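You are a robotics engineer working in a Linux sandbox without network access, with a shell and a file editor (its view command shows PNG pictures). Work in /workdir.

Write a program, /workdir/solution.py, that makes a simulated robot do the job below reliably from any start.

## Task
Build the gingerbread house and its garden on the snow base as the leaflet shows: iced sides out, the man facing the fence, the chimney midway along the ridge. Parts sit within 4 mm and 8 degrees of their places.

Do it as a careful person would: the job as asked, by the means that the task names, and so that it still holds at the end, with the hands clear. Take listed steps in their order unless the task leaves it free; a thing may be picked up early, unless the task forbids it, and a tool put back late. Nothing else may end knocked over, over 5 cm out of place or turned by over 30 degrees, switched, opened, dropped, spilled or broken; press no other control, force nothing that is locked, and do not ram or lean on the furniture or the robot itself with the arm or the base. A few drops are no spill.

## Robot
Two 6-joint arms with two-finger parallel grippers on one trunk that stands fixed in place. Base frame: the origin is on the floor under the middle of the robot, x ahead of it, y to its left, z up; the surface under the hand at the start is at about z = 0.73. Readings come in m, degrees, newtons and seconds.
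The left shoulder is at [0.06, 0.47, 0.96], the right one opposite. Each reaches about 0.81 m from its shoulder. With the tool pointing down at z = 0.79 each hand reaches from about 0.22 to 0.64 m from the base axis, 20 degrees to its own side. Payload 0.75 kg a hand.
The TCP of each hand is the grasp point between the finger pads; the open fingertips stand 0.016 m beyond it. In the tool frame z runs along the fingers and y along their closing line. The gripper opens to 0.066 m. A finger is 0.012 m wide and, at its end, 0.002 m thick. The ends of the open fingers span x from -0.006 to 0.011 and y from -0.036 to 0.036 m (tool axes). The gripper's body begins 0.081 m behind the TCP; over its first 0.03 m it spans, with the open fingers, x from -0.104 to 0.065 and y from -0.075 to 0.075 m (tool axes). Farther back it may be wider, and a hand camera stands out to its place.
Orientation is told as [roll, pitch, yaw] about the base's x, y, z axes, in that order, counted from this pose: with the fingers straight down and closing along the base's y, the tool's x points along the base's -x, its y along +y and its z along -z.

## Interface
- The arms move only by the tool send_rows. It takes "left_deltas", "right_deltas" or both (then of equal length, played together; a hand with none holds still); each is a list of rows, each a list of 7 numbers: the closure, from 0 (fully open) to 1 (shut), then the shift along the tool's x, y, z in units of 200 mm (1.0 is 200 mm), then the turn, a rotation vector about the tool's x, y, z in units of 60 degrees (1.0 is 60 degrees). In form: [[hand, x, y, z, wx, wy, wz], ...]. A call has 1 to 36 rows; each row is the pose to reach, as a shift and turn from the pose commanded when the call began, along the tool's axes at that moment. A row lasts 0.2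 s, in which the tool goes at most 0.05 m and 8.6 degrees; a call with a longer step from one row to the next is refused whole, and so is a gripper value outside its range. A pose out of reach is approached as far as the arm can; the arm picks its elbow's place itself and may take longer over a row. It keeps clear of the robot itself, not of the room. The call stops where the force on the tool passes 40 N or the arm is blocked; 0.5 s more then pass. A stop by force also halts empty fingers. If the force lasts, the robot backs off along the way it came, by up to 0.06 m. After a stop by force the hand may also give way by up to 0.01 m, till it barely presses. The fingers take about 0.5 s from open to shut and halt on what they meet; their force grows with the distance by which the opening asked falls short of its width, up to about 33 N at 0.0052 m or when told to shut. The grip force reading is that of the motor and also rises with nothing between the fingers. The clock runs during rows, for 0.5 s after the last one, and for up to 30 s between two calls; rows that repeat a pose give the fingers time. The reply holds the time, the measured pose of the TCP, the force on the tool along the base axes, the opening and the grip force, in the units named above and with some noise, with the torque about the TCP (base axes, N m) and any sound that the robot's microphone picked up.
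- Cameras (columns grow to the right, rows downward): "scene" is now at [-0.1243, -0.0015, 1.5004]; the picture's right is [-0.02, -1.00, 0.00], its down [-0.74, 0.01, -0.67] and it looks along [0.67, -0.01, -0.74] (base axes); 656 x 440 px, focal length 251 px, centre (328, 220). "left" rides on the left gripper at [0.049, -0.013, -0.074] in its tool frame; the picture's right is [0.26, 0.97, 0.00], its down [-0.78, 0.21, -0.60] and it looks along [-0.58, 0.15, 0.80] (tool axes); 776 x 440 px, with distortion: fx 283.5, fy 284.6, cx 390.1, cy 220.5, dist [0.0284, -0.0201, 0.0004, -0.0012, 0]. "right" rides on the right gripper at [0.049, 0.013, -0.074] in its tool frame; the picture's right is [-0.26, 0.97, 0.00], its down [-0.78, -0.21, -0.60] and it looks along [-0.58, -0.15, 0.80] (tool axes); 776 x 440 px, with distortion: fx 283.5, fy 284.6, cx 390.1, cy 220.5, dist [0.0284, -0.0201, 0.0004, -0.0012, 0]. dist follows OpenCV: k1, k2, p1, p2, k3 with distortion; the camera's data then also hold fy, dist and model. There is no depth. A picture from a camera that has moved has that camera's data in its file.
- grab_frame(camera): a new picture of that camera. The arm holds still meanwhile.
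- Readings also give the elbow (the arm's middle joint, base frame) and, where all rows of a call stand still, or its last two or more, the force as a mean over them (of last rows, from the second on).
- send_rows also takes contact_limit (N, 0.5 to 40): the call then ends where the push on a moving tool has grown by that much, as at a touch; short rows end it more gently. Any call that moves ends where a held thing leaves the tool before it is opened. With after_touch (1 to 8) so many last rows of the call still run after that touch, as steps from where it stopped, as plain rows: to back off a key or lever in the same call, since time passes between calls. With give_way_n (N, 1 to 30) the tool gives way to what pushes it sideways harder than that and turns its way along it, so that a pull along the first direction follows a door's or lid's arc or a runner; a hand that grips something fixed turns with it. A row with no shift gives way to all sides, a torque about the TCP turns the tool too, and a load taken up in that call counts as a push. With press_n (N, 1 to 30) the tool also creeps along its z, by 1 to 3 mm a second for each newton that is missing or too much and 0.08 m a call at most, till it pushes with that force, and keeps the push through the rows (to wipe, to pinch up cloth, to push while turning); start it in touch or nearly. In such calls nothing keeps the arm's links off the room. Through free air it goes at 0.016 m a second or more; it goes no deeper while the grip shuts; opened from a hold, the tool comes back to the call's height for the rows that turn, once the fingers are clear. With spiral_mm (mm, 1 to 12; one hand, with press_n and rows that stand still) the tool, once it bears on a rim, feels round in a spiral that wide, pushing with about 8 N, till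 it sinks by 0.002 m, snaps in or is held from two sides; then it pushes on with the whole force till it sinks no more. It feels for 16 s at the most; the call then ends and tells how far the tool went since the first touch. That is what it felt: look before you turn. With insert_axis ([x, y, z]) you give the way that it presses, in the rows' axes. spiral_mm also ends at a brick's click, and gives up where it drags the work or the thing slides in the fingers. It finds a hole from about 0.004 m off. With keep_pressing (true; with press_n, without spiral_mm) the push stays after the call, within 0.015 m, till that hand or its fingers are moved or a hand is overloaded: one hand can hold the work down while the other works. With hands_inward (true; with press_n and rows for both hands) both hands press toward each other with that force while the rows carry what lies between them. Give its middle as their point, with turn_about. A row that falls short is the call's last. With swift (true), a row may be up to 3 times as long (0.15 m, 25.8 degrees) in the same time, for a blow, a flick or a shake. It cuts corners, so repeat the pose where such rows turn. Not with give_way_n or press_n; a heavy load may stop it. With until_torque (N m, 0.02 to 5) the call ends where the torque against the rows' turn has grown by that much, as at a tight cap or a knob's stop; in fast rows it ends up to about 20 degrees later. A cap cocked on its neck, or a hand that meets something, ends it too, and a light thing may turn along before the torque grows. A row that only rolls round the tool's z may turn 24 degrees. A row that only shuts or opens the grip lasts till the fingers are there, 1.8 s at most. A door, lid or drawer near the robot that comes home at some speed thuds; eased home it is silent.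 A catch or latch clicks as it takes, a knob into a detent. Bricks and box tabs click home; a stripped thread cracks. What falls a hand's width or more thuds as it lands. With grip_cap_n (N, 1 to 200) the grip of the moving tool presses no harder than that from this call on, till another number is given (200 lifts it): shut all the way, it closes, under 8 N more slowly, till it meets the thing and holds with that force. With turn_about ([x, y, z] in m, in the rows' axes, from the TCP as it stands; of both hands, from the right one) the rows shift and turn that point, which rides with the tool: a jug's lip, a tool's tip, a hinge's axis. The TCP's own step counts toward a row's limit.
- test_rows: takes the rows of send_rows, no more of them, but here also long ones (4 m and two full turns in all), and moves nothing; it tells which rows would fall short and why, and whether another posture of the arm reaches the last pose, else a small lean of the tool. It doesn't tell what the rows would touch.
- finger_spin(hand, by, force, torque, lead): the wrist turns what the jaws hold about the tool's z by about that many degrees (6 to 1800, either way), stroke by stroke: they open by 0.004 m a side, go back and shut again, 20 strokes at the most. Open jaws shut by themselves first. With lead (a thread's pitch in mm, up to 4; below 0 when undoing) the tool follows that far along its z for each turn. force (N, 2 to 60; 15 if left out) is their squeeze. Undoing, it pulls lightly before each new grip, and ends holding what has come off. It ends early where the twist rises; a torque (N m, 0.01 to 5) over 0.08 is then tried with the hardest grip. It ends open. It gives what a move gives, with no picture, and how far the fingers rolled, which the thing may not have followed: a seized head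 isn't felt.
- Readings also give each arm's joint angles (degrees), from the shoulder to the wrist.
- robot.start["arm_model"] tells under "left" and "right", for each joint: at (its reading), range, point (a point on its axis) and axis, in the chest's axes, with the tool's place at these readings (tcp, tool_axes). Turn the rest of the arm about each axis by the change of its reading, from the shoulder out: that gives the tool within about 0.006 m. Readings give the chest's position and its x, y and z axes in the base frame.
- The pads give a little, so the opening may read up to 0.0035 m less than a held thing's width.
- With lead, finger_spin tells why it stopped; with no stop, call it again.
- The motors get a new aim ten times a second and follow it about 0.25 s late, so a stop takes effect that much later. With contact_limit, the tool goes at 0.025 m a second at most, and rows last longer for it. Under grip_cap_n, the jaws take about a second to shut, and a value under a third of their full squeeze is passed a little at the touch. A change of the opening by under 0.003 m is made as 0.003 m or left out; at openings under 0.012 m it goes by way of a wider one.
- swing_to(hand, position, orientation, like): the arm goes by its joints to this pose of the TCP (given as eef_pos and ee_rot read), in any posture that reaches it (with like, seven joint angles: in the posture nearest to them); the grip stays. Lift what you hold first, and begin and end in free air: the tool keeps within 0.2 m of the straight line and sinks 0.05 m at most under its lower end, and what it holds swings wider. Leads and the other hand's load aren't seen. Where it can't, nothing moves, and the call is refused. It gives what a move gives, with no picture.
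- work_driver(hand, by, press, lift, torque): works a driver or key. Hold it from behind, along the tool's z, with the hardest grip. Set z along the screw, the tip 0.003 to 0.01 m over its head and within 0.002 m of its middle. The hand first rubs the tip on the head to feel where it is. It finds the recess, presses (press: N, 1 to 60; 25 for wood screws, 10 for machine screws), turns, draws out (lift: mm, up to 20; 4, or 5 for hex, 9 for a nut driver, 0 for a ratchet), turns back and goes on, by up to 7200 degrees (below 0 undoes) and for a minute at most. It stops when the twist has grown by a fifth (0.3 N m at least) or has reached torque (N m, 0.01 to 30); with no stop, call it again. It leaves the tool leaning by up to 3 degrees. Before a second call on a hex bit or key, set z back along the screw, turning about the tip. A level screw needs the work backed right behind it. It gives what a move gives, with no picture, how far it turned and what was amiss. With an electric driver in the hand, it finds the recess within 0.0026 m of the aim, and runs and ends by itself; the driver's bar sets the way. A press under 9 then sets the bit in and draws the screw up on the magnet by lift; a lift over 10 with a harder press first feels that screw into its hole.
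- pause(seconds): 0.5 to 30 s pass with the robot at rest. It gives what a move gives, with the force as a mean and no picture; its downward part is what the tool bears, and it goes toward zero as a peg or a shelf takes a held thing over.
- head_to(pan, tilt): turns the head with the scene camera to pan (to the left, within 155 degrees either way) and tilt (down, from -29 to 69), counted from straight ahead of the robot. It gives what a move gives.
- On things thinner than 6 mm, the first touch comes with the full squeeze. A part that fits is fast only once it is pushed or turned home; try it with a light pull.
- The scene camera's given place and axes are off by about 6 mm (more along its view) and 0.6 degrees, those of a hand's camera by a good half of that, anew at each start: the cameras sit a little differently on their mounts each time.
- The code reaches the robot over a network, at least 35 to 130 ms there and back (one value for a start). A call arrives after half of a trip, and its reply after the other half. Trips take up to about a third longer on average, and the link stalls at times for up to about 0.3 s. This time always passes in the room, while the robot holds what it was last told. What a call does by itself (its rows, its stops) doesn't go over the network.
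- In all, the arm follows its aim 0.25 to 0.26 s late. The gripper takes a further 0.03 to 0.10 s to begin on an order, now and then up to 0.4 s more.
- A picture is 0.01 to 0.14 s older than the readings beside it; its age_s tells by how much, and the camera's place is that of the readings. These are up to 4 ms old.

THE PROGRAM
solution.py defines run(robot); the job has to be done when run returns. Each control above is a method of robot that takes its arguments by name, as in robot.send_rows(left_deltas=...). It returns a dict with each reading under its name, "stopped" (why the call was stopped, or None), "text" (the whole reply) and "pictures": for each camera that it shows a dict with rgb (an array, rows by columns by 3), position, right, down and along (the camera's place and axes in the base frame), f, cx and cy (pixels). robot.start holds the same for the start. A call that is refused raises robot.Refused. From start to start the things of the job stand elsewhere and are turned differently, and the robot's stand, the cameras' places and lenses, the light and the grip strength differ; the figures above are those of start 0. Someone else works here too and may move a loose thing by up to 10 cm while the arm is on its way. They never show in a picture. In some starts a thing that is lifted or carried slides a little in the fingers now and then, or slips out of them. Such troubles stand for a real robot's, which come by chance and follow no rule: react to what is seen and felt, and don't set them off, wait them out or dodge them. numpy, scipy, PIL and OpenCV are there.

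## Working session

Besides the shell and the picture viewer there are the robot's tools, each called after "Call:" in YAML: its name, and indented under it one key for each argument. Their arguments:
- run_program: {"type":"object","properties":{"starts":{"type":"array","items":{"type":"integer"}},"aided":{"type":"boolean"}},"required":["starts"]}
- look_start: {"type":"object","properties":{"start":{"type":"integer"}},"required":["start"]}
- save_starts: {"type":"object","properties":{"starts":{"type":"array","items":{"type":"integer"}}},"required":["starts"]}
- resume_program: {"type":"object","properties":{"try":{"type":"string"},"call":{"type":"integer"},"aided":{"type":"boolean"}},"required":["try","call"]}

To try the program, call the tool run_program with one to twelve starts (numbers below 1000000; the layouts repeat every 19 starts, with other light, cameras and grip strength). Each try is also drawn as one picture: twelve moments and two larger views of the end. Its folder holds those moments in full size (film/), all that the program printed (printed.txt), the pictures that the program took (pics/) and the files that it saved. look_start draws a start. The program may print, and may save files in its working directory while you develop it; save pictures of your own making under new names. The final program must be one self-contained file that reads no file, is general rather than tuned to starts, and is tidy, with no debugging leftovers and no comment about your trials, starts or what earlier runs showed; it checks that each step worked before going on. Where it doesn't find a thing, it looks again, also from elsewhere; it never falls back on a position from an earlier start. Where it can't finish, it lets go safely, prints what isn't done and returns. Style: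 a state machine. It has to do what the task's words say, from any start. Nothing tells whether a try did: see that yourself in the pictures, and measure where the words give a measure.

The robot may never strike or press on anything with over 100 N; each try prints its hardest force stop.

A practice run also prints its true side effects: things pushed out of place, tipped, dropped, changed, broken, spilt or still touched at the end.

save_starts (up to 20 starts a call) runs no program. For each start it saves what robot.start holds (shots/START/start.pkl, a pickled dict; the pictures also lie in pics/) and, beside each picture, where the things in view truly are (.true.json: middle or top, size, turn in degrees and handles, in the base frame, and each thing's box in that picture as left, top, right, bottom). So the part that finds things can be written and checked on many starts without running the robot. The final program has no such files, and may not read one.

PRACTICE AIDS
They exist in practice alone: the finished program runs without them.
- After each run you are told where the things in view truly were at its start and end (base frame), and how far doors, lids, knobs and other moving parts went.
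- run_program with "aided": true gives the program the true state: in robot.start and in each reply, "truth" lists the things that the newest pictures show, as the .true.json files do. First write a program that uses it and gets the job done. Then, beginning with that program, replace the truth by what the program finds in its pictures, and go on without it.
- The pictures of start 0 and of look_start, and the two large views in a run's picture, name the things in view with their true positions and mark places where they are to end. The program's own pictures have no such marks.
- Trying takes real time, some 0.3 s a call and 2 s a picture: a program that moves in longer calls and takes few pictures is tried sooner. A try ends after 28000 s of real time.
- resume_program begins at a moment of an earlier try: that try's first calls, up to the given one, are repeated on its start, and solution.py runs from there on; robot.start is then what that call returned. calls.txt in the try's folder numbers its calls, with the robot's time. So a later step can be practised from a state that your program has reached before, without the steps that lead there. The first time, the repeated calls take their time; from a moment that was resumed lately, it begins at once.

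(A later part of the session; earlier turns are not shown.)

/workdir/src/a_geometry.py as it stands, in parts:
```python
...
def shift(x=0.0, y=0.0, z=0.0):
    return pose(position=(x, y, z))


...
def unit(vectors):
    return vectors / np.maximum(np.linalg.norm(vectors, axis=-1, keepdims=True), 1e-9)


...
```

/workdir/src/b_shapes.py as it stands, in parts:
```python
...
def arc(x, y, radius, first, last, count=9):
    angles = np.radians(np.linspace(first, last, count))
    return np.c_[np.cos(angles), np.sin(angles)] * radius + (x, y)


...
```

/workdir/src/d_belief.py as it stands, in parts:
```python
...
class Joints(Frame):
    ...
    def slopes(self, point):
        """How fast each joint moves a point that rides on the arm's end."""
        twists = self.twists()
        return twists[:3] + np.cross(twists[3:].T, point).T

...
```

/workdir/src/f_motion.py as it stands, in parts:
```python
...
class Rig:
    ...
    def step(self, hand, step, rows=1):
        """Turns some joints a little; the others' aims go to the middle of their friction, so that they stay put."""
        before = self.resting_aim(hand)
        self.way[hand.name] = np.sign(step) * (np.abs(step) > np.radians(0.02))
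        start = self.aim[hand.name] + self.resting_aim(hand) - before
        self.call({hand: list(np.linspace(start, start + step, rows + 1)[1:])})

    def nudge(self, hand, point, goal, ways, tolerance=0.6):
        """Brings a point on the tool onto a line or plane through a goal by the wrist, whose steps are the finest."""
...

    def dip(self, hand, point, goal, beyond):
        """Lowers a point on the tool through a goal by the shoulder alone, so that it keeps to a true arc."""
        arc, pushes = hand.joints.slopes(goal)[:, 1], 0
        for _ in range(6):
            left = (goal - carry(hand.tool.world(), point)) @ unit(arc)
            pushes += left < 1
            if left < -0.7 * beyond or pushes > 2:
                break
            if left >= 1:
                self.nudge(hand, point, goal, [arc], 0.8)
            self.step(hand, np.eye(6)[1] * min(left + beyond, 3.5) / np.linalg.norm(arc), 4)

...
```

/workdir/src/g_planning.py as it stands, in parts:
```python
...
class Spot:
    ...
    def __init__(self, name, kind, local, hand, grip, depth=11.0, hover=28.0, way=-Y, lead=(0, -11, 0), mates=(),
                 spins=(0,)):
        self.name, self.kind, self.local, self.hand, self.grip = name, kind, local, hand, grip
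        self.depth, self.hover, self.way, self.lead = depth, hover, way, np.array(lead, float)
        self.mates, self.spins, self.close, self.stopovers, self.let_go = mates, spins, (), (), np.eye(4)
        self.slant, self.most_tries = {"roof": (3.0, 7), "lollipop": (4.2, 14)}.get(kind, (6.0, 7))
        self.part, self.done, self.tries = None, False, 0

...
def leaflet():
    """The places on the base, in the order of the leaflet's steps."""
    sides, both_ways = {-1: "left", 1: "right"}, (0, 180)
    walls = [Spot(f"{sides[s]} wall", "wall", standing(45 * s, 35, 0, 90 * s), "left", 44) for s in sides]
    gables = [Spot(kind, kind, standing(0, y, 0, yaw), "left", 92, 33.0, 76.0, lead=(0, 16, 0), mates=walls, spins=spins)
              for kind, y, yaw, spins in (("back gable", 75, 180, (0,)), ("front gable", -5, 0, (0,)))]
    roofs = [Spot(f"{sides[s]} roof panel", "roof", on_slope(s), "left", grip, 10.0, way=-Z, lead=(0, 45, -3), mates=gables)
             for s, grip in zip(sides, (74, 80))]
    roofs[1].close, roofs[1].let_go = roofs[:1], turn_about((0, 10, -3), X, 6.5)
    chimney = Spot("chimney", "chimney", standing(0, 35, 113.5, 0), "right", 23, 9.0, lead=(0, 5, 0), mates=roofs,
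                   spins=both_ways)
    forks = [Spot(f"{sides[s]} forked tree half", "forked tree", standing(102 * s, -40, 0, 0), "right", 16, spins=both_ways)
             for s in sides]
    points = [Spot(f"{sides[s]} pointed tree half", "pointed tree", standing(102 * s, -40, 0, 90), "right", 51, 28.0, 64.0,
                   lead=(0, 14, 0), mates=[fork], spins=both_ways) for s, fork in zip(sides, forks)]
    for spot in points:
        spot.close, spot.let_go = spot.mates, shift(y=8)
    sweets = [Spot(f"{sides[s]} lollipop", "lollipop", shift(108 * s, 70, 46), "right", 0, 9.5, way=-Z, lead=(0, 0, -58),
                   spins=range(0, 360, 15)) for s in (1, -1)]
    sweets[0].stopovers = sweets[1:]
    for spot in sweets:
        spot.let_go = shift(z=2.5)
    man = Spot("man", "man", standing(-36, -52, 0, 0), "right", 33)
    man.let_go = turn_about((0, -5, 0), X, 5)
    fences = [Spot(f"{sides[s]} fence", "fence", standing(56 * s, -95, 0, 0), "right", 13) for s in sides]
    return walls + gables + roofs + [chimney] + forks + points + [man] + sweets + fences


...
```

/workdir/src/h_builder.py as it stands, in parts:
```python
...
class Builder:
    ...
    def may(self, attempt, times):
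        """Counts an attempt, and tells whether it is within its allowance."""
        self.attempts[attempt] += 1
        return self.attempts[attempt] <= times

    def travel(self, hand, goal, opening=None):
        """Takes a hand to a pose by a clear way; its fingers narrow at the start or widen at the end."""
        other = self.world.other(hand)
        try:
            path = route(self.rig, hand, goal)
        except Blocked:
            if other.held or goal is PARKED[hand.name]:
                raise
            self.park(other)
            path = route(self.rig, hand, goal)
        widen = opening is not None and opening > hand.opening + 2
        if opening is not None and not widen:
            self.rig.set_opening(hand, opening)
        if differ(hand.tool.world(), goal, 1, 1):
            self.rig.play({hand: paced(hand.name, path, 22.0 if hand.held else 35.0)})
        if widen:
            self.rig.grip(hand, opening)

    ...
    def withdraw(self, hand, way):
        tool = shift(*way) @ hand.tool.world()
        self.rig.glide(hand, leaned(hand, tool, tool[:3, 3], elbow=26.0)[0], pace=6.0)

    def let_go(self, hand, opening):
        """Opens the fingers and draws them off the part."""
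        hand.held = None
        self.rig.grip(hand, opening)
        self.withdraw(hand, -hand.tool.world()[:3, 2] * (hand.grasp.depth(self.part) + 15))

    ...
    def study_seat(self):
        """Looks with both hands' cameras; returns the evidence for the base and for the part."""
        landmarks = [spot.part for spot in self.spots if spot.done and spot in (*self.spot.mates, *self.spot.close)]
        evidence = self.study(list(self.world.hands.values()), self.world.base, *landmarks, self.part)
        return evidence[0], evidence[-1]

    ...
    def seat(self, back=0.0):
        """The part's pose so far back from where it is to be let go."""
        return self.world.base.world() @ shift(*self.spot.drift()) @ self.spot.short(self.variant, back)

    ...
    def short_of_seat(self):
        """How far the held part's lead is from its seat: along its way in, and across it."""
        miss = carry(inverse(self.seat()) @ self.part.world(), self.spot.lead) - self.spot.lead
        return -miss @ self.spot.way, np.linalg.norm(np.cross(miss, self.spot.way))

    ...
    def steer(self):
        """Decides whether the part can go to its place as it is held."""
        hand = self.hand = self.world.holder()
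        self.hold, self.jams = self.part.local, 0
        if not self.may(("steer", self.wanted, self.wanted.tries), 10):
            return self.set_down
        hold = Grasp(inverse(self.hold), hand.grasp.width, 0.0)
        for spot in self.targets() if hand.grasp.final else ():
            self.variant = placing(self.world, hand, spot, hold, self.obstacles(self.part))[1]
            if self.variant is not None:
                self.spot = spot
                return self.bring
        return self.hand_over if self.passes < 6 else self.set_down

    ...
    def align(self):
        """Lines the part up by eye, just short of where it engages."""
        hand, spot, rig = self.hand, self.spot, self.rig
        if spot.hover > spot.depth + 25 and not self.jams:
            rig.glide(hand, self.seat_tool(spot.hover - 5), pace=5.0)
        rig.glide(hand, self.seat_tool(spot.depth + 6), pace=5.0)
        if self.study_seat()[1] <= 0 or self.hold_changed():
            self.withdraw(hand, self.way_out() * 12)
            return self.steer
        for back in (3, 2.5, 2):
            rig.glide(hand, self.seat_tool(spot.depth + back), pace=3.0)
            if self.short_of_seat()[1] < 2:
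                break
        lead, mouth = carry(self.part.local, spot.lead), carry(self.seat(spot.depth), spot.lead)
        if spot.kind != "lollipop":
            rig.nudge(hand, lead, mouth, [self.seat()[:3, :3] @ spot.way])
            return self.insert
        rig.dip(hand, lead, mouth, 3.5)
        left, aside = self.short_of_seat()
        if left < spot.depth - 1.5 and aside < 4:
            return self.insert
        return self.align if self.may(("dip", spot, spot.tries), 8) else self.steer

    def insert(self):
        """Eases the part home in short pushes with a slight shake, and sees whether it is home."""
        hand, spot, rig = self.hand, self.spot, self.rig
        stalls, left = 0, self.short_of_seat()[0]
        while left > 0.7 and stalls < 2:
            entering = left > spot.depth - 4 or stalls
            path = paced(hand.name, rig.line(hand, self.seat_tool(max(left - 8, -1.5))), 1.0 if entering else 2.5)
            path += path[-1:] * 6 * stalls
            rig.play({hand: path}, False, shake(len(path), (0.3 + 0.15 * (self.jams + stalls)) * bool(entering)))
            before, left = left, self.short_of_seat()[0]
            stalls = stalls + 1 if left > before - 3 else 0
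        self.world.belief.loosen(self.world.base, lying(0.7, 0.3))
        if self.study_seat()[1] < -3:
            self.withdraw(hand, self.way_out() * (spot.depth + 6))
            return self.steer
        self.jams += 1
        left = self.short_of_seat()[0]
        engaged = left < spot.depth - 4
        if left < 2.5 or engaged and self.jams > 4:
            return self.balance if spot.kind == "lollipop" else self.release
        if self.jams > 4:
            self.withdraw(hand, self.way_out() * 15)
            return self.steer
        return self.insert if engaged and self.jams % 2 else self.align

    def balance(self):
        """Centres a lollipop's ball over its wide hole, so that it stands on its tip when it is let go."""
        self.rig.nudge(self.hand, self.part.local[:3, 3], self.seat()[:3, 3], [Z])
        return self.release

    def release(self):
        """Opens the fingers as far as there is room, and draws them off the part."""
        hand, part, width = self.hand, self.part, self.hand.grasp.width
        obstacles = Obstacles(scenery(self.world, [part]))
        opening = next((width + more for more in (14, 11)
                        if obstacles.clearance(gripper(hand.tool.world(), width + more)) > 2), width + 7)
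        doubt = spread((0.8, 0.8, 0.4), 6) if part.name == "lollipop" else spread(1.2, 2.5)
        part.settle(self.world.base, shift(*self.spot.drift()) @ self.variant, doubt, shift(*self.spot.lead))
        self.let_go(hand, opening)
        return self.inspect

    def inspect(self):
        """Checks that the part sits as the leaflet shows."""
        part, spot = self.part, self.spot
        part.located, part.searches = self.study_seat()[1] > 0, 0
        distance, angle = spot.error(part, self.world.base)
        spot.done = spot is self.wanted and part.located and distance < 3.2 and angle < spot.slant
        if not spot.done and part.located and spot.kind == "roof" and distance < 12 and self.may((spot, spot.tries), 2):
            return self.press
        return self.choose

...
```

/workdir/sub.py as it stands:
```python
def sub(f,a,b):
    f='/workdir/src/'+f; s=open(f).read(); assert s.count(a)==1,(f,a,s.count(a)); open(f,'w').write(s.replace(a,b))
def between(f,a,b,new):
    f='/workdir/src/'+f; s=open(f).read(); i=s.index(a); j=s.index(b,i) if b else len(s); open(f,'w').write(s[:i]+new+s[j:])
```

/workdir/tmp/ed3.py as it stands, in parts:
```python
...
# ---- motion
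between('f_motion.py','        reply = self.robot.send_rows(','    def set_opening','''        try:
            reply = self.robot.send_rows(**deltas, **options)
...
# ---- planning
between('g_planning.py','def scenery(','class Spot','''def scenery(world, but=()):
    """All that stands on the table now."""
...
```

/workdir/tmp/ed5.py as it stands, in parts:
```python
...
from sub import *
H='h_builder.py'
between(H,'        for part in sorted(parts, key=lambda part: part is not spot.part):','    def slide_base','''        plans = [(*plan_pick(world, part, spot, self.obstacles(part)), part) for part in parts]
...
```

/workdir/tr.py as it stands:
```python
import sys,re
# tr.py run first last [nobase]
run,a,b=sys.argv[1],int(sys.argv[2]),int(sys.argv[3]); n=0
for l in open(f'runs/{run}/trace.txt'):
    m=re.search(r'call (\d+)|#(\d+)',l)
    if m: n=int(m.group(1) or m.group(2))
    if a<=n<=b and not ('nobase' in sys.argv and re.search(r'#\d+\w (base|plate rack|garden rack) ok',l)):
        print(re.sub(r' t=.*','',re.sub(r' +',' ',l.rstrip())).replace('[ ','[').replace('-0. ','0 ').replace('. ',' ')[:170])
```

```bash
cd /workdir; cat src/e_world.py
```

```text
# ---------------------------------------------------------------- the kit and its leaflet

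def standing(x, y, z, yaw):
    """A plate on edge; at a yaw of 0 its iced face looks along -y."""
    return shift(x, y, z) @ turn(Z, yaw) @ turn(X, 90)


def on_slope(side):
    return standing(0, 35, 118, 90 * side) @ turn(X, -45) @ shift(0, -92, 3)


SHAPES = {"wall": wall_shape(), "front gable": gable_shape(True), "back gable": gable_shape(False),
          "roof": roof_shape(), "chimney": chimney_shape(), "forked tree": tree_shape(True),
          "pointed tree": tree_shape(False), "lollipop": lollipop_shape(), "man": man_shape(),
          "fence": fence_shape()}

ONE_SIDED = ("wall", "front gable", "man", "fence")

# The racks stand on the mat, and the parts are packed into them like this.
RACKS = {
    "plate rack": (shift(5, 300, 14), rack_shape(300, 150, [rectangle(x, 0, 8, 128) for x in range(-130, 131, 52)])),
    "garden rack": (shift(-11, -313, 14), rack_shape(250, 200, [rectangle(x, 0, 8, 180) for x in (-105, -40, 25)]
                                                  + [rectangle(90, 57, 8, 66)])),
    "block": (shift(145, -315.5, 30), [Slab(rectangle(0, 0, 24, 105), -30, 0, WHITE, flank=SHADE,
                                            holes=[disc(0, y, 2.7, 8) for y in (-32.5, 32.5)])])}
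PACKING = [("wall", "plate rack", standing(-130, 0, -3, -90)), ("wall", "plate rack", standing(-78, 0, -3, -90)),
           ("roof", "plate rack", standing(-26, 0, -14, -90)), ("roof", "plate rack", standing(26, 0, -14, -90)),
           ("back gable", "plate rack", standing(78, 0, -14, -90)),
           ("front gable", "plate rack", standing(130, 0, -14, -90)),
           ("chimney", "garden rack", standing(95, -45, 0, -90)), ("man", "garden rack", standing(90, 57, -3, -90))]
for side in (-1, 1):
    PACKING += [("fence", "garden rack", standing(-105, 49 * side, -3, -90)),
                ("forked tree", "garden rack", standing(-40, 45 * side, -3, -90)),
                ("pointed tree", "garden rack", standing(25, 45 * side, -14, -90)),
                ("lollipop", "block", shift(0, 32.5 * side, 28))]

TABLE_HEIGHT, MAT_SIZE, MAT_THICKNESS, BASE_THICKNESS = 730.0, (314, 842), 8.0, 16.0
FLEX = spread(1.0, 0.35)
TIP = np.array([3.7, 0, 16])


def lying(shifts, turns):
    """The spread of a thing that rests flat on a level top."""
    return spread((shifts, shifts, 0.2), (0.08, 0.08, turns))


# Ever wider allowances for a thing's having moved since it was last seen.
RESTING = (lying(0.3, 0.1), lying(6, 3), lying(30, 10))
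STANDING = (spread(0.2, 0.3), spread(3, 5))
SLIDING = (spread((0.25, 0.1, 0.25), (0.25, 0.5, 0.12)), spread((2.5, 0.1, 2.5), (2.5, 5, 1.2)),
           spread((7, 0.1, 7), (3, 15, 1.5)))


def gripper(tool, opening):
    return [(tool, PALM)] + [(tool @ shift(y=side * opening / 2), FINGERS[side]) for side in (-1, 1)]


class Part(Thing):
    """A piece of the kit. A lollipop is loose in its block and rolls, so it is always looked for."""

    def __init__(self, belief, kind, rack, local):
        super().__init__(belief, kind, SHAPES[kind], rack, local, spread(0.8, 1.2))
        self.radius = np.linalg.norm(self.hull.corners - self.middle, axis=1).max()
        self.colour = RED if kind == "lollipop" else GREEN if "tree" in kind else BROWN
        self.located, self.strayed, self.searches = kind != "lollipop", False, 0


class Hand:
    """The frames of one hand, from its joints to its camera."""

    def __init__(self, belief, name):
        self.name, self.opening, self.held, self.grasp = name, FULL_OPENING, None, None
        self.view, self.calibrations, self.squeeze = None, 0, 0.0
        self.joints = Joints(belief, name)
        self.tool = Frame(belief, self.joints, np.eye(4), FLEX)
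        self.camera = Frame(belief, self.tool, camera_mount(name), spread((2, 2, 4.5), 0.25))

    def place_at(self, read):
        """Takes new joint readings; what was known of the arm's flex fades as it moves."""
        memory = np.exp(-np.linalg.norm(read - self.joints.read) / 1.5)
        self.joints.read = read
        self.tool.local = from_twist(to_twist(self.tool.local) * memory)
        self.joints.belief.loosen(self.tool, FLEX * (1 - memory ** 2), memory)

    def grips(self):
        return self.squeeze > 2.5 and self.opening > 1.5

    def solve(self, tool):
        """The joint readings at which the tool truly has this pose, or None."""
        q = backward(self.name, tool @ inverse(self.tool.local))
        return None if q is None else q - self.joints.offset

    def tool_at(self, read):
        return forward(self.name, read + self.joints.offset) @ self.tool.local

    def body(self, tool=None, opening=None):
        """The solids of the gripper and the forearm: as they are now, or for a pose of the tool."""
        tool = self.tool.world() if tool is None else tool
        solids, q = gripper(tool, self.opening if opening is None else opening), backward(self.name, tool)
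        if q is not None:
            _, points, axes = chain(self.name, q)
            solids.append((pose(np.c_[np.cross(axes[2], axes[3]), axes[2], axes[3]], points[3]), ARM))
        return solids


class World:
    """Everything on the table, and the looking that keeps its places up to date."""

    def __init__(self):
        self.belief, self.rng = Belief(), np.random.default_rng(0)
        self.hands = {name: Hand(self.belief, name) for name in HANDS}
        self.head = SimpleNamespace(view=None, camera=Frame(self.belief, None, np.eye(4), spread(6, 0.6)))
        top = TABLE_HEIGHT + MAT_THICKNESS
        mat = [Slab(rectangle(0, 0, *MAT_SIZE), -MAT_THICKNESS, 0, MAT, step=8)]
        self.mat = Thing(self.belief, "mat", mat, None, shift(470, 30, top), spread((70, 30, 3), (0.1, 0.1, 3)))
        self.base = Thing(self.belief, "base", base_shape(), self.mat, shift(z=BASE_THICKNESS), lying(80, 30))
        self.base.located = False
        self.racks = {name: Thing(self.belief, name, pieces, self.mat, local, lying(3, 1))
                      for name, (local, pieces) in RACKS.items()}
        self.parts = [Part(self.belief, kind, self.racks[rack], local) for kind, rack, local in PACKING]
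        self.things = [self.mat, self.base, *self.racks.values(), *self.parts]
        self.table, self.backdrop = (
            Thing(self.belief, name, [Slab(outline, -30, high, WOOD, step=80)], self.mat, np.eye(4), spread(0, 0))
            for name, outline, high in (("table", rectangle(0, 0, 900, 1500), -MAT_THICKNESS),
                                        ("backdrop", rectangle(MAT_SIZE[0] / 2 + 200, 0, 160, 1500), 260)))

    def other(self, hand):
        return next(other for other in self.hands.values() if other is not hand)

    def holder(self):
        return next((hand for hand in self.hands.values() if hand.held), None)

    def slacks(self, thing):
        if any(hand.held is thing for hand in self.hands.values()):
            return [about(inverse(thing.local) @ shift(*TIP), slack) for slack in SLIDING]
        return STANDING if thing in self.parts else RESTING[:1] if thing is self.mat else RESTING

    def lose(self, part):
        part.settle(self.mat, inverse(self.mat.world()) @ part.world(), spread(5, 10))
        part.located, part.searches = False, 0

    def standing_things(self, but=()):
        return [thing for thing in self.things + [self.table, self.backdrop] if thing.located and thing not in but]

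    def surroundings(self, camera, but=None):
        """All that a camera may see besides one thing, in the camera's frame."""
        solids = [(thing.world(), thing.pieces) for thing in self.standing_things([but, self.table, self.backdrop])]
        solids += [solid for hand in self.hands.values() for solid in hand.body()] + [(np.eye(4), PLATFORM)]
        into = inverse(camera.world())
        return [(into @ place, pieces) for place, pieces in solids]

    def heights(self, points):
        """The height of the topmost surface at some places on the table."""
        eye, loads = np.r_[points.mean(0), TABLE_HEIGHT + 1e5], [hand.held for hand in self.hands.values()]
        solids = [(shift(*-eye) @ thing.world(), thing.pieces) for thing in self.standing_things([self.backdrop, *loads])]
        return np.maximum(eye[2] - 1e5 * cast(lifted(points - eye[:2], -1e5), solids)[0], TABLE_HEIGHT)

    def floor(self, near, reach=120):
        """A function that gives the height of the broad tops under points near a place."""
        grid = np.mgrid[-reach:reach + 1:2, -reach:reach + 1:2].reshape(2, -1).T + near[:2]
        heights = cv2.erode(self.heights(grid).reshape(reach + 1, -1), np.ones((5, 5)))

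        def height(points):
            cells = np.clip((points[..., :2] - near[:2] + reach + 1) // 2, 0, reach).astype(int)
            return heights[cells[..., 0], cells[..., 1]]
        return height

    def match(self, sight, thing, slack=0.0):
        expected = inverse(sight.camera.world()) @ thing.world()
        prior = self.belief.doubt(sight.camera, thing) + slack
        return Match(sight.view, expected, prior, thing.pieces, self.surroundings(sight.camera, thing), self.rng)

    def observe(self, sights, thing, slacks=(0.0,)):
        """Refines a thing's place, and all that hangs on it; returns the evidence that it is there."""
        options = []
        for rank, slack in enumerate(slacks):
            matches = [self.match(sight, thing, slack) for sight in sights]
            options.append((sum(match.evidence for match in matches) - 3 * rank, -rank, matches))
            if all(match.settled() for match in matches):
                break
        evidence, rank, matches = max(options)
        if evidence <= 0:
            return evidence
        self.belief.loosen(thing, slacks[-rank])
        total = 0.0
        for k in np.argsort([-match.evidence for match in matches]):
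            match = self.match(sights[k], thing) if total else matches[k]
            total += match.evidence
            if match.evidence > 0:
                self.belief.absorb(sights[k].camera, thing, match.place, match.prior, match.covariance)
        return total

    def hunt(self, sights, thing, guesses, doubt):
        """Tries guesses of a thing's place on its parent, and observes it at the best of them."""
        before, options = thing.local, []
        for guess in guesses:
            thing.settle(thing.parent, guess, doubt)
            matches = [self.match(sight, thing) for sight in sights]
            match, sight = max(zip(matches, sights), key=lambda pair: pair[0].evidence)
            found = to_twist(inverse(thing.world()) @ sight.camera.world() @ match.place)
            options.append((sum(match.evidence for match in matches), -len(options),
                            guess @ from_twist(doubt @ np.linalg.solve(match.prior, found))))
        thing.settle(thing.parent, max(options)[2] if max(options)[0] > 0 else before, doubt)
        return self.observe(sights, thing)

    def rethink_hold(self, hand):
        """Looks in both hands' pictures for the held part swung round the fingers, or turned over."""
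        part = hand.held
        guesses = [turn_about(TIP, Y, angle) @ part.local for angle in (0, -25, 25, -50, 50)]
        guesses += [part.local @ turn_about(part.middle, axis, 180)
                    for axis in ((X, Y, Z) if part.name == "roof" else (Y,) if part.name in ONE_SIDED else ())]
        return self.hunt(list(self.hands.values()), part, guesses, about(part.middle, spread(3, 6)))

    def clues(self, sight):
        table = (inverse(sight.camera.world()) @ self.table.world(), self.table.pieces)
        return Clues(sight.view, sight.camera.world(), self.surroundings(sight.camera) + [table])

    def identify(self, part, clues, near):
        """Puts a part where it best explains some pictures near a point; returns the evidence."""
        sketch, doubt = Sketch(part.pieces, part.middle, part.radius, part.colour), about(part.middle, spread(2.5, 4))
        guesses = sketch.guesses(clues, self.floor(near), near, self.rng)
        evidence = [sum(Match(clue.view, inverse(clue.camera) @ guess, doubt, part.pieces, clue.solids, self.rng).evidence
                        for clue in clues) for guess in guesses]
        part.settle(self.mat, inverse(self.mat.world()) @ guesses[np.argmax(evidence)], doubt)
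        part.strayed = True
        return max(evidence)

    def calibrate(self, hand):
        """Finds how the camera sits on the hand from the finger tips in its picture."""
        prior = self.belief.doubt(hand.camera, hand.tool)
        tips = [FingerTip(side, hand.opening) for side in (-1, 1)]
        match = Match(hand.view, inverse(hand.camera.local), prior, tips, [], self.rng)
        if match.quality >= 0.6:
            self.belief.absorb(hand.camera, hand.tool, match.place, prior, match.covariance)
        return match.quality >= 0.6
```

```bash
cd /workdir; cat > tmp/e.py <<'E'
from sub import *
sub('g_planning.py','''10.0, way=-Z, lead=(0, 45, -3)''','''10.0, way=-Z, lead=(0, 45, -3)''')
sub('g_planning.py','''shift(108 * s, 70, 46), "right", 0, 9.5,''','''shift(108 * s, 70, 46), "right", 0, 10.8,''')
sub('g_planning.py','''        spot.let_go = shift(z=2.5)''','''        spot.let_go = shift(z=1.2)''')
sub('g_planning.py','''"lollipop": (4.2, 14)''','''"lollipop": (4.2, 22)''')
sub('h_builder.py','''        if left < spot.depth - 1.5 and aside < 4:
            return self.insert
        return self.align if self.may(("dip", spot, spot.tries), 8) else self.steer
''','''        if left < spot.depth - 1.5 and aside < 4:
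            return self.balance
        return self.align if self.again("dip", 8) else self.steer
''')
sub('h_builder.py','''            return self.balance if spot.kind == "lollipop" else self.release
''','''            return self.release
''')
between('h_builder.py','    def balance(self):','    def release(self):','''    def balance(self):
        """Lowers a lollipop to just over the floor of its wide hole, centred, so that it comes to stand on its tip."""
        hand, rig = self.hand, self.rig
        for _ in range(5):
            left = self.short_of_seat()[0]
            if left < 1:
                break
            rig.sink(hand, self.seat()[:3, 3], min(left, 3.0))
            rig.nudge(hand, self.part.local[:3, 3], self.seat()[:3, 3], [Z], 0.8)
        if self.study_seat()[1] < -3 or self.short_of_seat()[0] > self.spot.depth - 4:
            self.withdraw(hand, Z * (self.spot.depth + 6))
            return self.steer
        rig.nudge(hand, self.part.local[:3, 3], self.seat()[:3, 3], [Z])
        return self.release

''')
sub('h_builder.py','''    def travel(self, hand''','''    def again(self, attempt, times):
        """The same for an attempt within the present try at a place."""
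        return self.may((attempt, self.wanted, self.wanted.tries), times)

    def travel(self, hand''')
sub('h_builder.py','''self.may(("steer", self.wanted, self.wanted.tries), 10)''','''self.again("steer", 10)''')
sub('h_builder.py','''self.may((spot, spot.tries), 2):
            return self.press
''','''self.again("press", 2):
            return self.press
        if spot.kind == "lollipop" and part.located and spot.slant < angle < 15:
            spot.let_go[:2, 3] = 0.8 * spot.let_go[:2, 3] - 0.3 * unit(part.local[:2, 2])
''')
sub('f_motion.py','''    def dip(self, hand, point, goal, beyond):
        """Lowers a point on the tool through a goal by the shoulder alone, so that it keeps to a true arc."""
''','''    def sink(self, hand, point, distance):
        """Lowers a point by the shoulder alone, so that it keeps to a true arc."""
        self.step(hand, np.eye(6)[1] * distance / np.linalg.norm(hand.joints.slopes(point)[:, 1]), 4)

    def dip(self, hand, point, goal, beyond):
        """Sinks a point on the tool through a goal."""
''')
sub('f_motion.py','''            self.step(hand, np.eye(6)[1] * min(left + beyond, 3.5) / np.linalg.norm(arc), 4)''','''            self.sink(hand, goal, min(left + beyond, 3.5))''')
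E
python3 tmp/e.py; grep -n "def between" -A8 sub.py; sed -n '/def balance/,/def inspect/p' src/h_builder.py | head -40; python3 tr.py 034_start4 405 432
```

```text
3:def between(f,a,b,new):
4-    f='/workdir/src/'+f; s=open(f).read(); i=s.index(a); j=s.index(b,i) if b else len(s); open(f,'w').write(s[:i]+new+s[j:])
    def balance(self):
        """Lowers a lollipop to just over the floor of its wide hole, centred, so that it comes to stand on its tip."""
        hand, rig = self.hand, self.rig
        for _ in range(5):
            left = self.short_of_seat()[0]
            if left < 1:
                break
            rig.sink(hand, self.seat()[:3, 3], min(left, 3.0))
            rig.nudge(hand, self.part.local[:3, 3], self.seat()[:3, 3], [Z], 0.8)
        if self.study_seat()[1] < -3 or self.short_of_seat()[0] > self.spot.depth - 4:
            self.withdraw(hand, Z * (self.spot.depth + 6))
            return self.steer
        rig.nudge(hand, self.part.local[:3, 3], self.seat()[:3, 3], [Z])
        return self.release

    def release(self):
        """Opens the fingers as far as there is room, and draws them off the part."""
        hand, part, width = self.hand, self.part, self.hand.grasp.width
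        obstacles = Obstacles(scenery(self.world, [part]))
        opening = next((width + more for more in (14, 11)
                        if obstacles.clearance(gripper(hand.tool.world(), width + more)) > 2), width + 7)
        doubt = spread((0.8, 0.8, 0.4), 6) if part.name == "lollipop" else spread(1.2, 2.5)
        part.settle(self.world.base, shift(*self.spot.drift()) @ self.variant, doubt, shift(*self.spot.lead))
        self.let_go(hand, opening)
        return self.inspect

    def inspect(self):
 pointed tree ok | #406r e23 q0.90 s28 z1.3 d0.7/2.0
 held [3.7 0.2 2.5 -0.8 1.8 -0.5] 5.3
STEER [left pointed tree half] call 406
BRING [left pointed tree half] call 406
POST [left pointed tree half] call 409
 base ok | #411l e46 q0.90 s104 z1.9 d3.7/0.5 | #412r e53 q0.96 s98 z1.3 d0.3/0.4
 forked tree ok | #411l e21 q0.84 s22 z0.8 d0.2/0.2 | #412r e16 q0.69 s27 z1.2 d0.2/0.4
 pointed tree ok | #411l e19 q0.74 s31 z2.1 d2.3/0.5 | #412r e23 q0.97 s20 z1.8 d0.9/1.5
 held [2.4 -0.1 3.9 -0.8 1.2 -0.5] 5.3
ALIGN [left pointed tree half] call 412
 base ok | #415l e53 q0.92 s97 z0.6 d0.2/0.0 | #416r e53 q0.92 s105 z0.6 d0.1/0.1
 forked tree ok | #415l e11 q0.74 s13 z1.0 d0.2/0.6 | #416r e19 q0.70 s39 z1.6 d0.4/0.5
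 pointed tree ok | #415l e15 q0.70 s21 z0.5 d0.1/0.2 | #416r e17 q0.82 s18 z0.6 d0.0/0.2
 seat #417 [0 29.2 -0.7 0.3 0.3 0 ] [1.4, 2.4, 1.2]
 nudge #421 4 [-0.4 -0.5] [-0.1 0.3]
 held [2.4 -0.1 3.9 -0.6 1.2 -0.4] 5.3
INSERT [left pointed tree half] call 421
 seat #421 [0.3 28 0.1 0 0.1 -0.1] [2.2, 4.0, -0.6]
 seat #422 [1.5 19.6 -0.8 0.2 0 0.2] [-1.1, -1.6, 1.2]
 seat #423 [1.4 13.5 1.1 -0.2 -0.1 0.1] [0.0, 0.4, 1.6]
 seat #424 [2.9 5 0.2 -0.1 -0.1 0.5] [-0.8, -0.7, 0.5]
 seat #425 [3 -1.6 0.6 0.1 0.1 0.5] [-2.3, -3.2, 3.2]
 base ok | #426l e51 q0.91 s97 z0.9 d0.1/0.1 | #427r e58 q0.97 s117 z0.6 d0.4/0.1
 forked tree ok | #426l e10 q0.72 s13 z1.3 d3.2/6.6 | #427r e14 q0.72 s37 z1.4 d3.7/6.8
 pointed tree ok | #426l e13 q0.83 s12 z0.5 d0.2/0.1 | #427r e7 q0.57 s16 z0.5 d0.1/0.1
 seat #427 [0.9 -1.6 0.3 0.2 0 0.4]
 held [2.3 -0.2 3.9 -0.7 1.2 -0.3] 5.3
RELEASE [left pointed tree half] call 427
INSPECT [left pointed tree half] call 429
 base ok | #430l e50 q0.88 s99 z0.7 d0.1/0.1 | #431r e61 q0.94 s148 z0.4 d0.1/0.0
 forked tree NO | #430l e-11 q0.00 s13 z0.1 d0.0/0.0 | #431r e-17 q0.05 s28 z0.4 d0.1/0.1
 pointed tree NO | #430l e-10 q0.16 s17 z1.5 d2.2/3.1 | #431r e-5 q0.37 s21 z2.6 d3.7/2.2
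 RESULT left pointed tree half False jams 1 [2.4 0 ] [0.7 -2.3 0 ] true [2 -11.1 33 0 6 ]
CHOOSE [left pointed tree half] call 431
BEGIN_SEARCH [left pointed tree half] call 431
```

```bash
cd /workdir; cat src/z_dev.py | head -150
```

```text
# ================================================================ development recorder
import pickle, time, traceback, sys, builtins, io, zlib, base64
np.set_printoptions(precision=1, suppress=True, linewidth=200)
LOG = dict(calls=[], obs=[], states=[], snaps={})
TRUTH = {}
NOTES = []
_T0 = time.time()
_out = None


def print(*a, **k):
    global _out
    if _out is None: _out = open('trace.txt', 'w')
    builtins.print(*a, file=_out, flush=True)
    if a and str(a[0]).startswith(('blocked', 'not done')): NOTES.append('%s %s' % (TAP.n, ' '.join(map(str, a)).replace('blocked: ', '')[:34])) if not globals().get('PARTIAL') or a[0][0] == 'b' or 'lol' in str(a) else 0


class Tap:
    def __init__(s, robot):
        s.robot, s.start, s.Refused, s.n, s.t = robot, robot.start, robot.Refused, 0, 0
        LOG['start'] = s.strip(robot.start)

    def strip(s, r):
        r = dict(r)
        if r.get('pictures'): r['pictures'] = {c: {k: v for k, v in p.items() if k != 'rgb'} for c, p in r['pictures'].items()}
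        return r

    def __getattr__(s, name):
        if name.startswith('__'): raise AttributeError(name)
        def f(**kw):
            r = getattr(s.robot, name)(**kw); s.n += 1; s.t = r.get('t', s.t)
            LOG['calls'].append((name, kw, s.strip(r)))
            if name == 'grab_frame': LAST[kw['camera']] = s.n
            if r.get('truth'): TRUTH['now'] = r['truth']; TRUTH['n'] = s.n
            if r.get('stopped'): print('   STOP', s.n, r['stopped'])
            for l in r.get('text', '').split('\n'):
                if 'heard' in l: print('   TEXT', s.n, l); NOTES.append('%d %s' % (s.n, l[7:22]))
            return r
        return f


LAST = {}
def _brief(M): return np.r_[M[:3, 3], np.degrees(to_twist(M)[3:])]
def _who(sight): return getattr(sight, 'name', 'scene')


def _true_error(spot, truth):
    """True offset of the part nearest to a spot, in the base's frame: x y z, yaw, tilt."""
    b = [t for t in truth if t['name'] == 'snow base']
    if not b: return None
    B = shift(*np.array(b[0]['centre']) * 1000 + (0, 0, 8)) @ turn(Z, b[0]['yaw'])
    key = {'wall': 'side wall', 'man': 'gingerbread man'}.get(spot.kind, spot.kind)
    pts = np.vstack([p.cloud(5.0) for p in SHAPES[spot.kind]]); want = carry(spot.local, (pts.min(0) + pts.max(0)) / 2)
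    c = [(np.linalg.norm(d), d, t) for t in truth if key in t['name'] for d in [carry(inverse(B), np.array(t['centre']) * 1000) - want]]
    if not c: return None
    n, d, t = min(c, key=lambda e: e[0])
    if spot.kind == 'lollipop' and n > 190: return None
    return np.r_[d, wrap(2 * (t['yaw'] - b[0]['yaw'] - heading(spot.local))) / 2 * (spot.kind != 'lollipop'), t['tilt']]


def _wrap_observe():
    old_match, old, old_hunt, old_id = World.match, World.observe, World.hunt, World.identify
    seen = {}
    def match(self, sight, thing, slack=0.0):
        m = old_match(self, sight, thing, slack); seen.setdefault(_who(sight), []).append(m); return m
    def observe(self, sights, thing, *a, **k):
        seen.clear()
        before = [inverse(s.camera.world()) @ thing.world() for s in sights]
        e = old(self, sights, thing, *a, **k); text = ''
        for s, b in zip(sights, before):
            now = inverse(s.camera.world()) @ thing.world(); ms = seen.get(_who(s))
            if not ms: continue
            m = min(ms[::-1], key=lambda m: gap(m.place, now)[0] + gap(m.place, now)[1] - m.evidence / 10)
            if m.expected_support < 1: continue
            d = _brief(inverse(b @ shift(*thing.middle)) @ m.place @ shift(*thing.middle))
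            text += ' | #%d%s e%.0f q%.2f s%.0f z%.1f d%.1f/%.1f' % (LAST.get(_who(s), 0), _who(s)[0], m.evidence, m.quality, m.expected_support, m.surprise, np.linalg.norm(d[:3]), np.linalg.norm(d[3:]))
            px = m.outline.project(m.place)[0] if len(m.outline.points) else np.zeros((0, 2))
            LOG['obs'].append(dict(n=LAST.get(_who(s), 0), name=thing.name, px=px.astype(np.float16), fit=getattr(m, 'fitting', None), place=m.place, before=b, ok=e > 0 and m.evidence > 0))
        if text: print('      %s %s%s' % (thing.name, 'ok' if e > 0 else 'NO', text))
        return e
    def identify(self, part, clues, near):
        e = old_id(self, part, clues, near); print('    identify', part.name, 'near', near, 'e%.0f' % e, part.centre(), part.world()[:3, 2] * 10, _truth_of(part)); return e
    World.match, World.observe, World.identify = match, observe, identify


def _truth_of(part):
    key = {'wall': 'side wall', 'man': 'gingerbread man'}.get(part.name, part.name)
    c = [(np.linalg.norm(np.array(t['centre']) * 1000 - part.centre()), k, t) for k, t in enumerate(TRUTH.get('now', [])) if key in t['name']]
    return 'true %s %s %s' % (np.array(min(c)[2]['centre']) * 1000, min(c)[2]['yaw'], min(c)[2]['tilt']) if c else ''


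def _statics(world):
    out = {}
    for k, t in enumerate(world.things + [world.table, world.backdrop]): out['p%d' % k] = t.pieces; out['h%d' % k] = t.hull
    return out


def _snapshot(b):
    ids = {id(v): k for k, v in _statics(b.world).items()}
    for s in (*b.world.hands.values(), b.world.head):
        if s.view is not None: ids[id(s.view)] = 'v' + _who(s)
    class P(pickle.Pickler):
        def persistent_id(s, o): return 'c:' + o.__name__ if isinstance(o, type) and o.__module__ == World.__module__ and o.__name__ in globals() else 'none' if isinstance(o, Clues) else 'robot' if o is b.rig.robot else ids.get(id(o))
    f = io.BytesIO(); P(f).dump((b.__dict__, dict(LAST))); return zlib.compress(f.getvalue())


def restore(data, robot, view=lambda who, n: None):
    table = dict(_statics(World()), robot=robot, none=None)
    class U(pickle.Unpickler):
        def persistent_load(s, k): return globals()[k[2:]] if k[:2] == 'c:' else table.get(k)
    b = Builder.__new__(Builder); b.__dict__, last = U(io.BytesIO(zlib.decompress(data))).load()
    for s in (*b.world.hands.values(), b.world.head): s.view = view(_who(s), last.get(_who(s)))
    return b


def _wrap_state(name):
    old = getattr(Builder, name)
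    def state(self, *a):
        print('%s [%s] call %d t=%.0f real=%.0f cpu=%.0f' % (name.upper(), self.spot and self.spot.name, TAP.n, TAP.t, time.time() - _T0, time.process_time()))
        LOG['states'].append((name, self.spot and self.spot.name, TAP.n))
        if name in ('choose', 'steer', 'back_off', 'examine', 'scan', 'inspect', 'post') and not globals().get('DRY'): LOG['snaps'].setdefault((TAP.n, name), _snapshot(self))
        if name in ('note_drop', 'hand_over', 'set_down', 'press') or name == 'survey' and TAP.n: NOTES.append('%d %s %s' % (TAP.n, name[:4], self.part and self.part.name[:5]))
        r = old(self, *a)
        if r and r.__name__ == 'approach': print('    grasp', self.hand.name, _brief(self.grasp.tool), round(self.grasp.cost, 1), 'final' * self.grasp.final, self.part.centre())
        if name in ('grip', 'post', 'align', 'insert') and self.hand.held: print('    held', _brief(inverse(self.hand.grasp.tool @ shift(*TIP)) @ inverse(self.part.local) @ shift(*TIP)), round(self.hand.opening, 1))
        if name == 'inspect' and self.part.parent is self.world.base:
            mine = carry(self.part.local, self.part.middle) - carry(self.spot.nearest(self.part.local), self.part.middle)
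            print('    RESULT', self.spot.name, self.spot.done, 'jams', self.jams, np.array(self.spot.error(self.part, self.world.base)), mine, 'true', _true_error(self.spot, TRUTH.get('now', [])))
            if (not self.spot.done or self.jams > 2) and not globals().get("PARTIAL"): NOTES.append('%d %s j%d%s' % (TAP.n, self.spot.name[:10], self.jams, '' if self.spot.done else ' BAD'))
        if name == 'review': print('    errors', [(s.name[:9], *np.round(s.error(s.part, self.world.base), 1).tolist()) for s in self.spots if s.part])
        if name in ('take_bearings', 'slide_base'): print('    base', _brief(self.world.base.world()), [(t['centre'], t['yaw']) for t in TRUTH.get('now', []) if 'base' in t['name']][:1])
        if TAP.n > globals().get('MAX_CALLS', 1600): return None
        return r
    state.__name__ = name
    setattr(Builder, name, state)


def _wrap_short():
    old = Builder.short_of_seat
    def short(self):
        r = old(self); seat = self.seat() @ shift(*self.spot.lead)
        print('      seat #%d' % TAP.n, _brief(inverse(seat) @ self.part.world() @ shift(*self.spot.lead)), LOG['calls'][-1][2].get(self.hand.name + '_contact_force', ''))
        return r
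    Builder.short_of_seat = short
    old_nudge = Rig.nudge
    def nudge(self, hand, point, goal, way, *more):
        n = TAP.n
        def miss():
            d = carry(hand.tool.world(), point) - goal; u = np.linalg.svd(np.array(way))[2][len(way):]; return u @ d
        a = miss(); old_nudge(self, hand, point, goal, way, *more); print('      nudge #%d' % TAP.n, TAP.n - n, a, miss())
```

```bash
cd /workdir; cat show.py | head -30; python3 show.py 034_start4 415,416,426,427,430,431 1.0 2; python3 tr.py 034_start4 392 406
```

```text
import sys,pickle,cv2,numpy as np,glob
# show.py run n1,n2,... [scale] [cols] [crop x0,y0,x1,y1 | auto] [raw]
run=sys.argv[1]; L=pickle.load(open(f'runs/{run}/log.pkl','rb'))
ids=[int(t) for t in sys.argv[2].split(',')]; k=float(sys.argv[3]) if len(sys.argv)>3 else 1; nc=int(sys.argv[4]) if len(sys.argv)>4 else 2
crop=[int(t) for t in sys.argv[5].split(',')] if len(sys.argv)>5 and sys.argv[5]!='-' else None
ims=[]; files=dict(zip([i+1 for i,c in enumerate(L['calls']) if c[0]=='grab_frame'][::-1],sorted([f for f in glob.glob(f'runs/{run}/pics/*.png') if '/000_' not in f],key=lambda f:int(f.split('/')[-1].split('_')[0]))[::-1]))
for n in ids:
    f=files[n]; im=cv2.imread(f); scene='scene' in f
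    im=(255*(im/255.)**0.8).astype(np.uint8)
    im=cv2.resize(im,None,fx=k,fy=k,interpolation=cv2.INTER_CUBIC if k>=1 else cv2.INTER_AREA)
    if 'raw' not in sys.argv:
      for o in L['obs']:
        if o['n']==n:
            fit=o['fit'] if o['fit'] is not None and len(o['fit'])==len(o['px']) else np.zeros(len(o['px']),bool)
            for p,g in zip(o['px'],fit): cv2.circle(im,tuple(int(v) for v in np.rint(((p+.5)*k-.5)*8)),int(4+2*k),((0,255,0) if o['ok'] else (255,255,0)) if g else (255,0,255),-1,cv2.LINE_AA,3)
    if not scene: im=np.ascontiguousarray(im[::-1,::-1])
    im=cv2.copyMakeBorder(im,0,0,0,int(776*k+.5)-im.shape[1],cv2.BORDER_CONSTANT)
    if crop: im=np.ascontiguousarray(im[int(crop[1]*k):int(crop[3]*k),int(crop[0]*k):int(crop[2]*k)])
    cv2.putText(im,str(n),(5,18),0,0.55,(0,255,255),1); ims.append(im)
while len(ims)%nc: ims.append(ims[0]*0)
cv2.imwrite('tmp/m.png',np.vstack([np.hstack(ims[r:r+nc]) for r in range(0,len(ims),nc)]))
INSPECT [right forked tree half] call 392
 base ok | #393l e49 q0.83 s140 z1.1 d0.3/0.0 | #394r e46 q0.82 s134 z0.6 d0.3/0.1
 forked tree ok | #393l e15 q0.87 s18 z0.8 d1.0/1.0 | #394r e16 q0.74 s26 z1.3 d0.9/0.7
 RESULT right forked tree half True jams 1 [0.8 0.7] [-0.5 0.6 0.1] true [-0.5 1 0 0 0 ]
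CHOOSE [right forked tree half] call 394
 grasp right [0.6 67.4 0 89.4 -11.8 -11.8] 0.2 final [549.1 -336.9 771.7]
APPROACH [left pointed tree half] call 394
 garden rack ok | #397r e47 q0.87 s129 z1.0 d1.2/0.2
 pointed tree ok | #397r e8 q0.66 s19 z2.1 d1.0/2.6
 garden rack ok | #399r e33 q0.70 s142 z0.9 d0.2/0.1
 pointed tree ok | #399r e9 q0.55 s29 z0.8 d0.2/0.3
GRIP [left pointed tree half] call 399
 pointed tree ok | #406r e23 q0.90 s28 z1.3 d0.7/2.0
 held [3.7 0.2 2.5 -0.8 1.8 -0.5] 5.3
STEER [left pointed tree half] call 406
BRING [left pointed tree half] call 406
```

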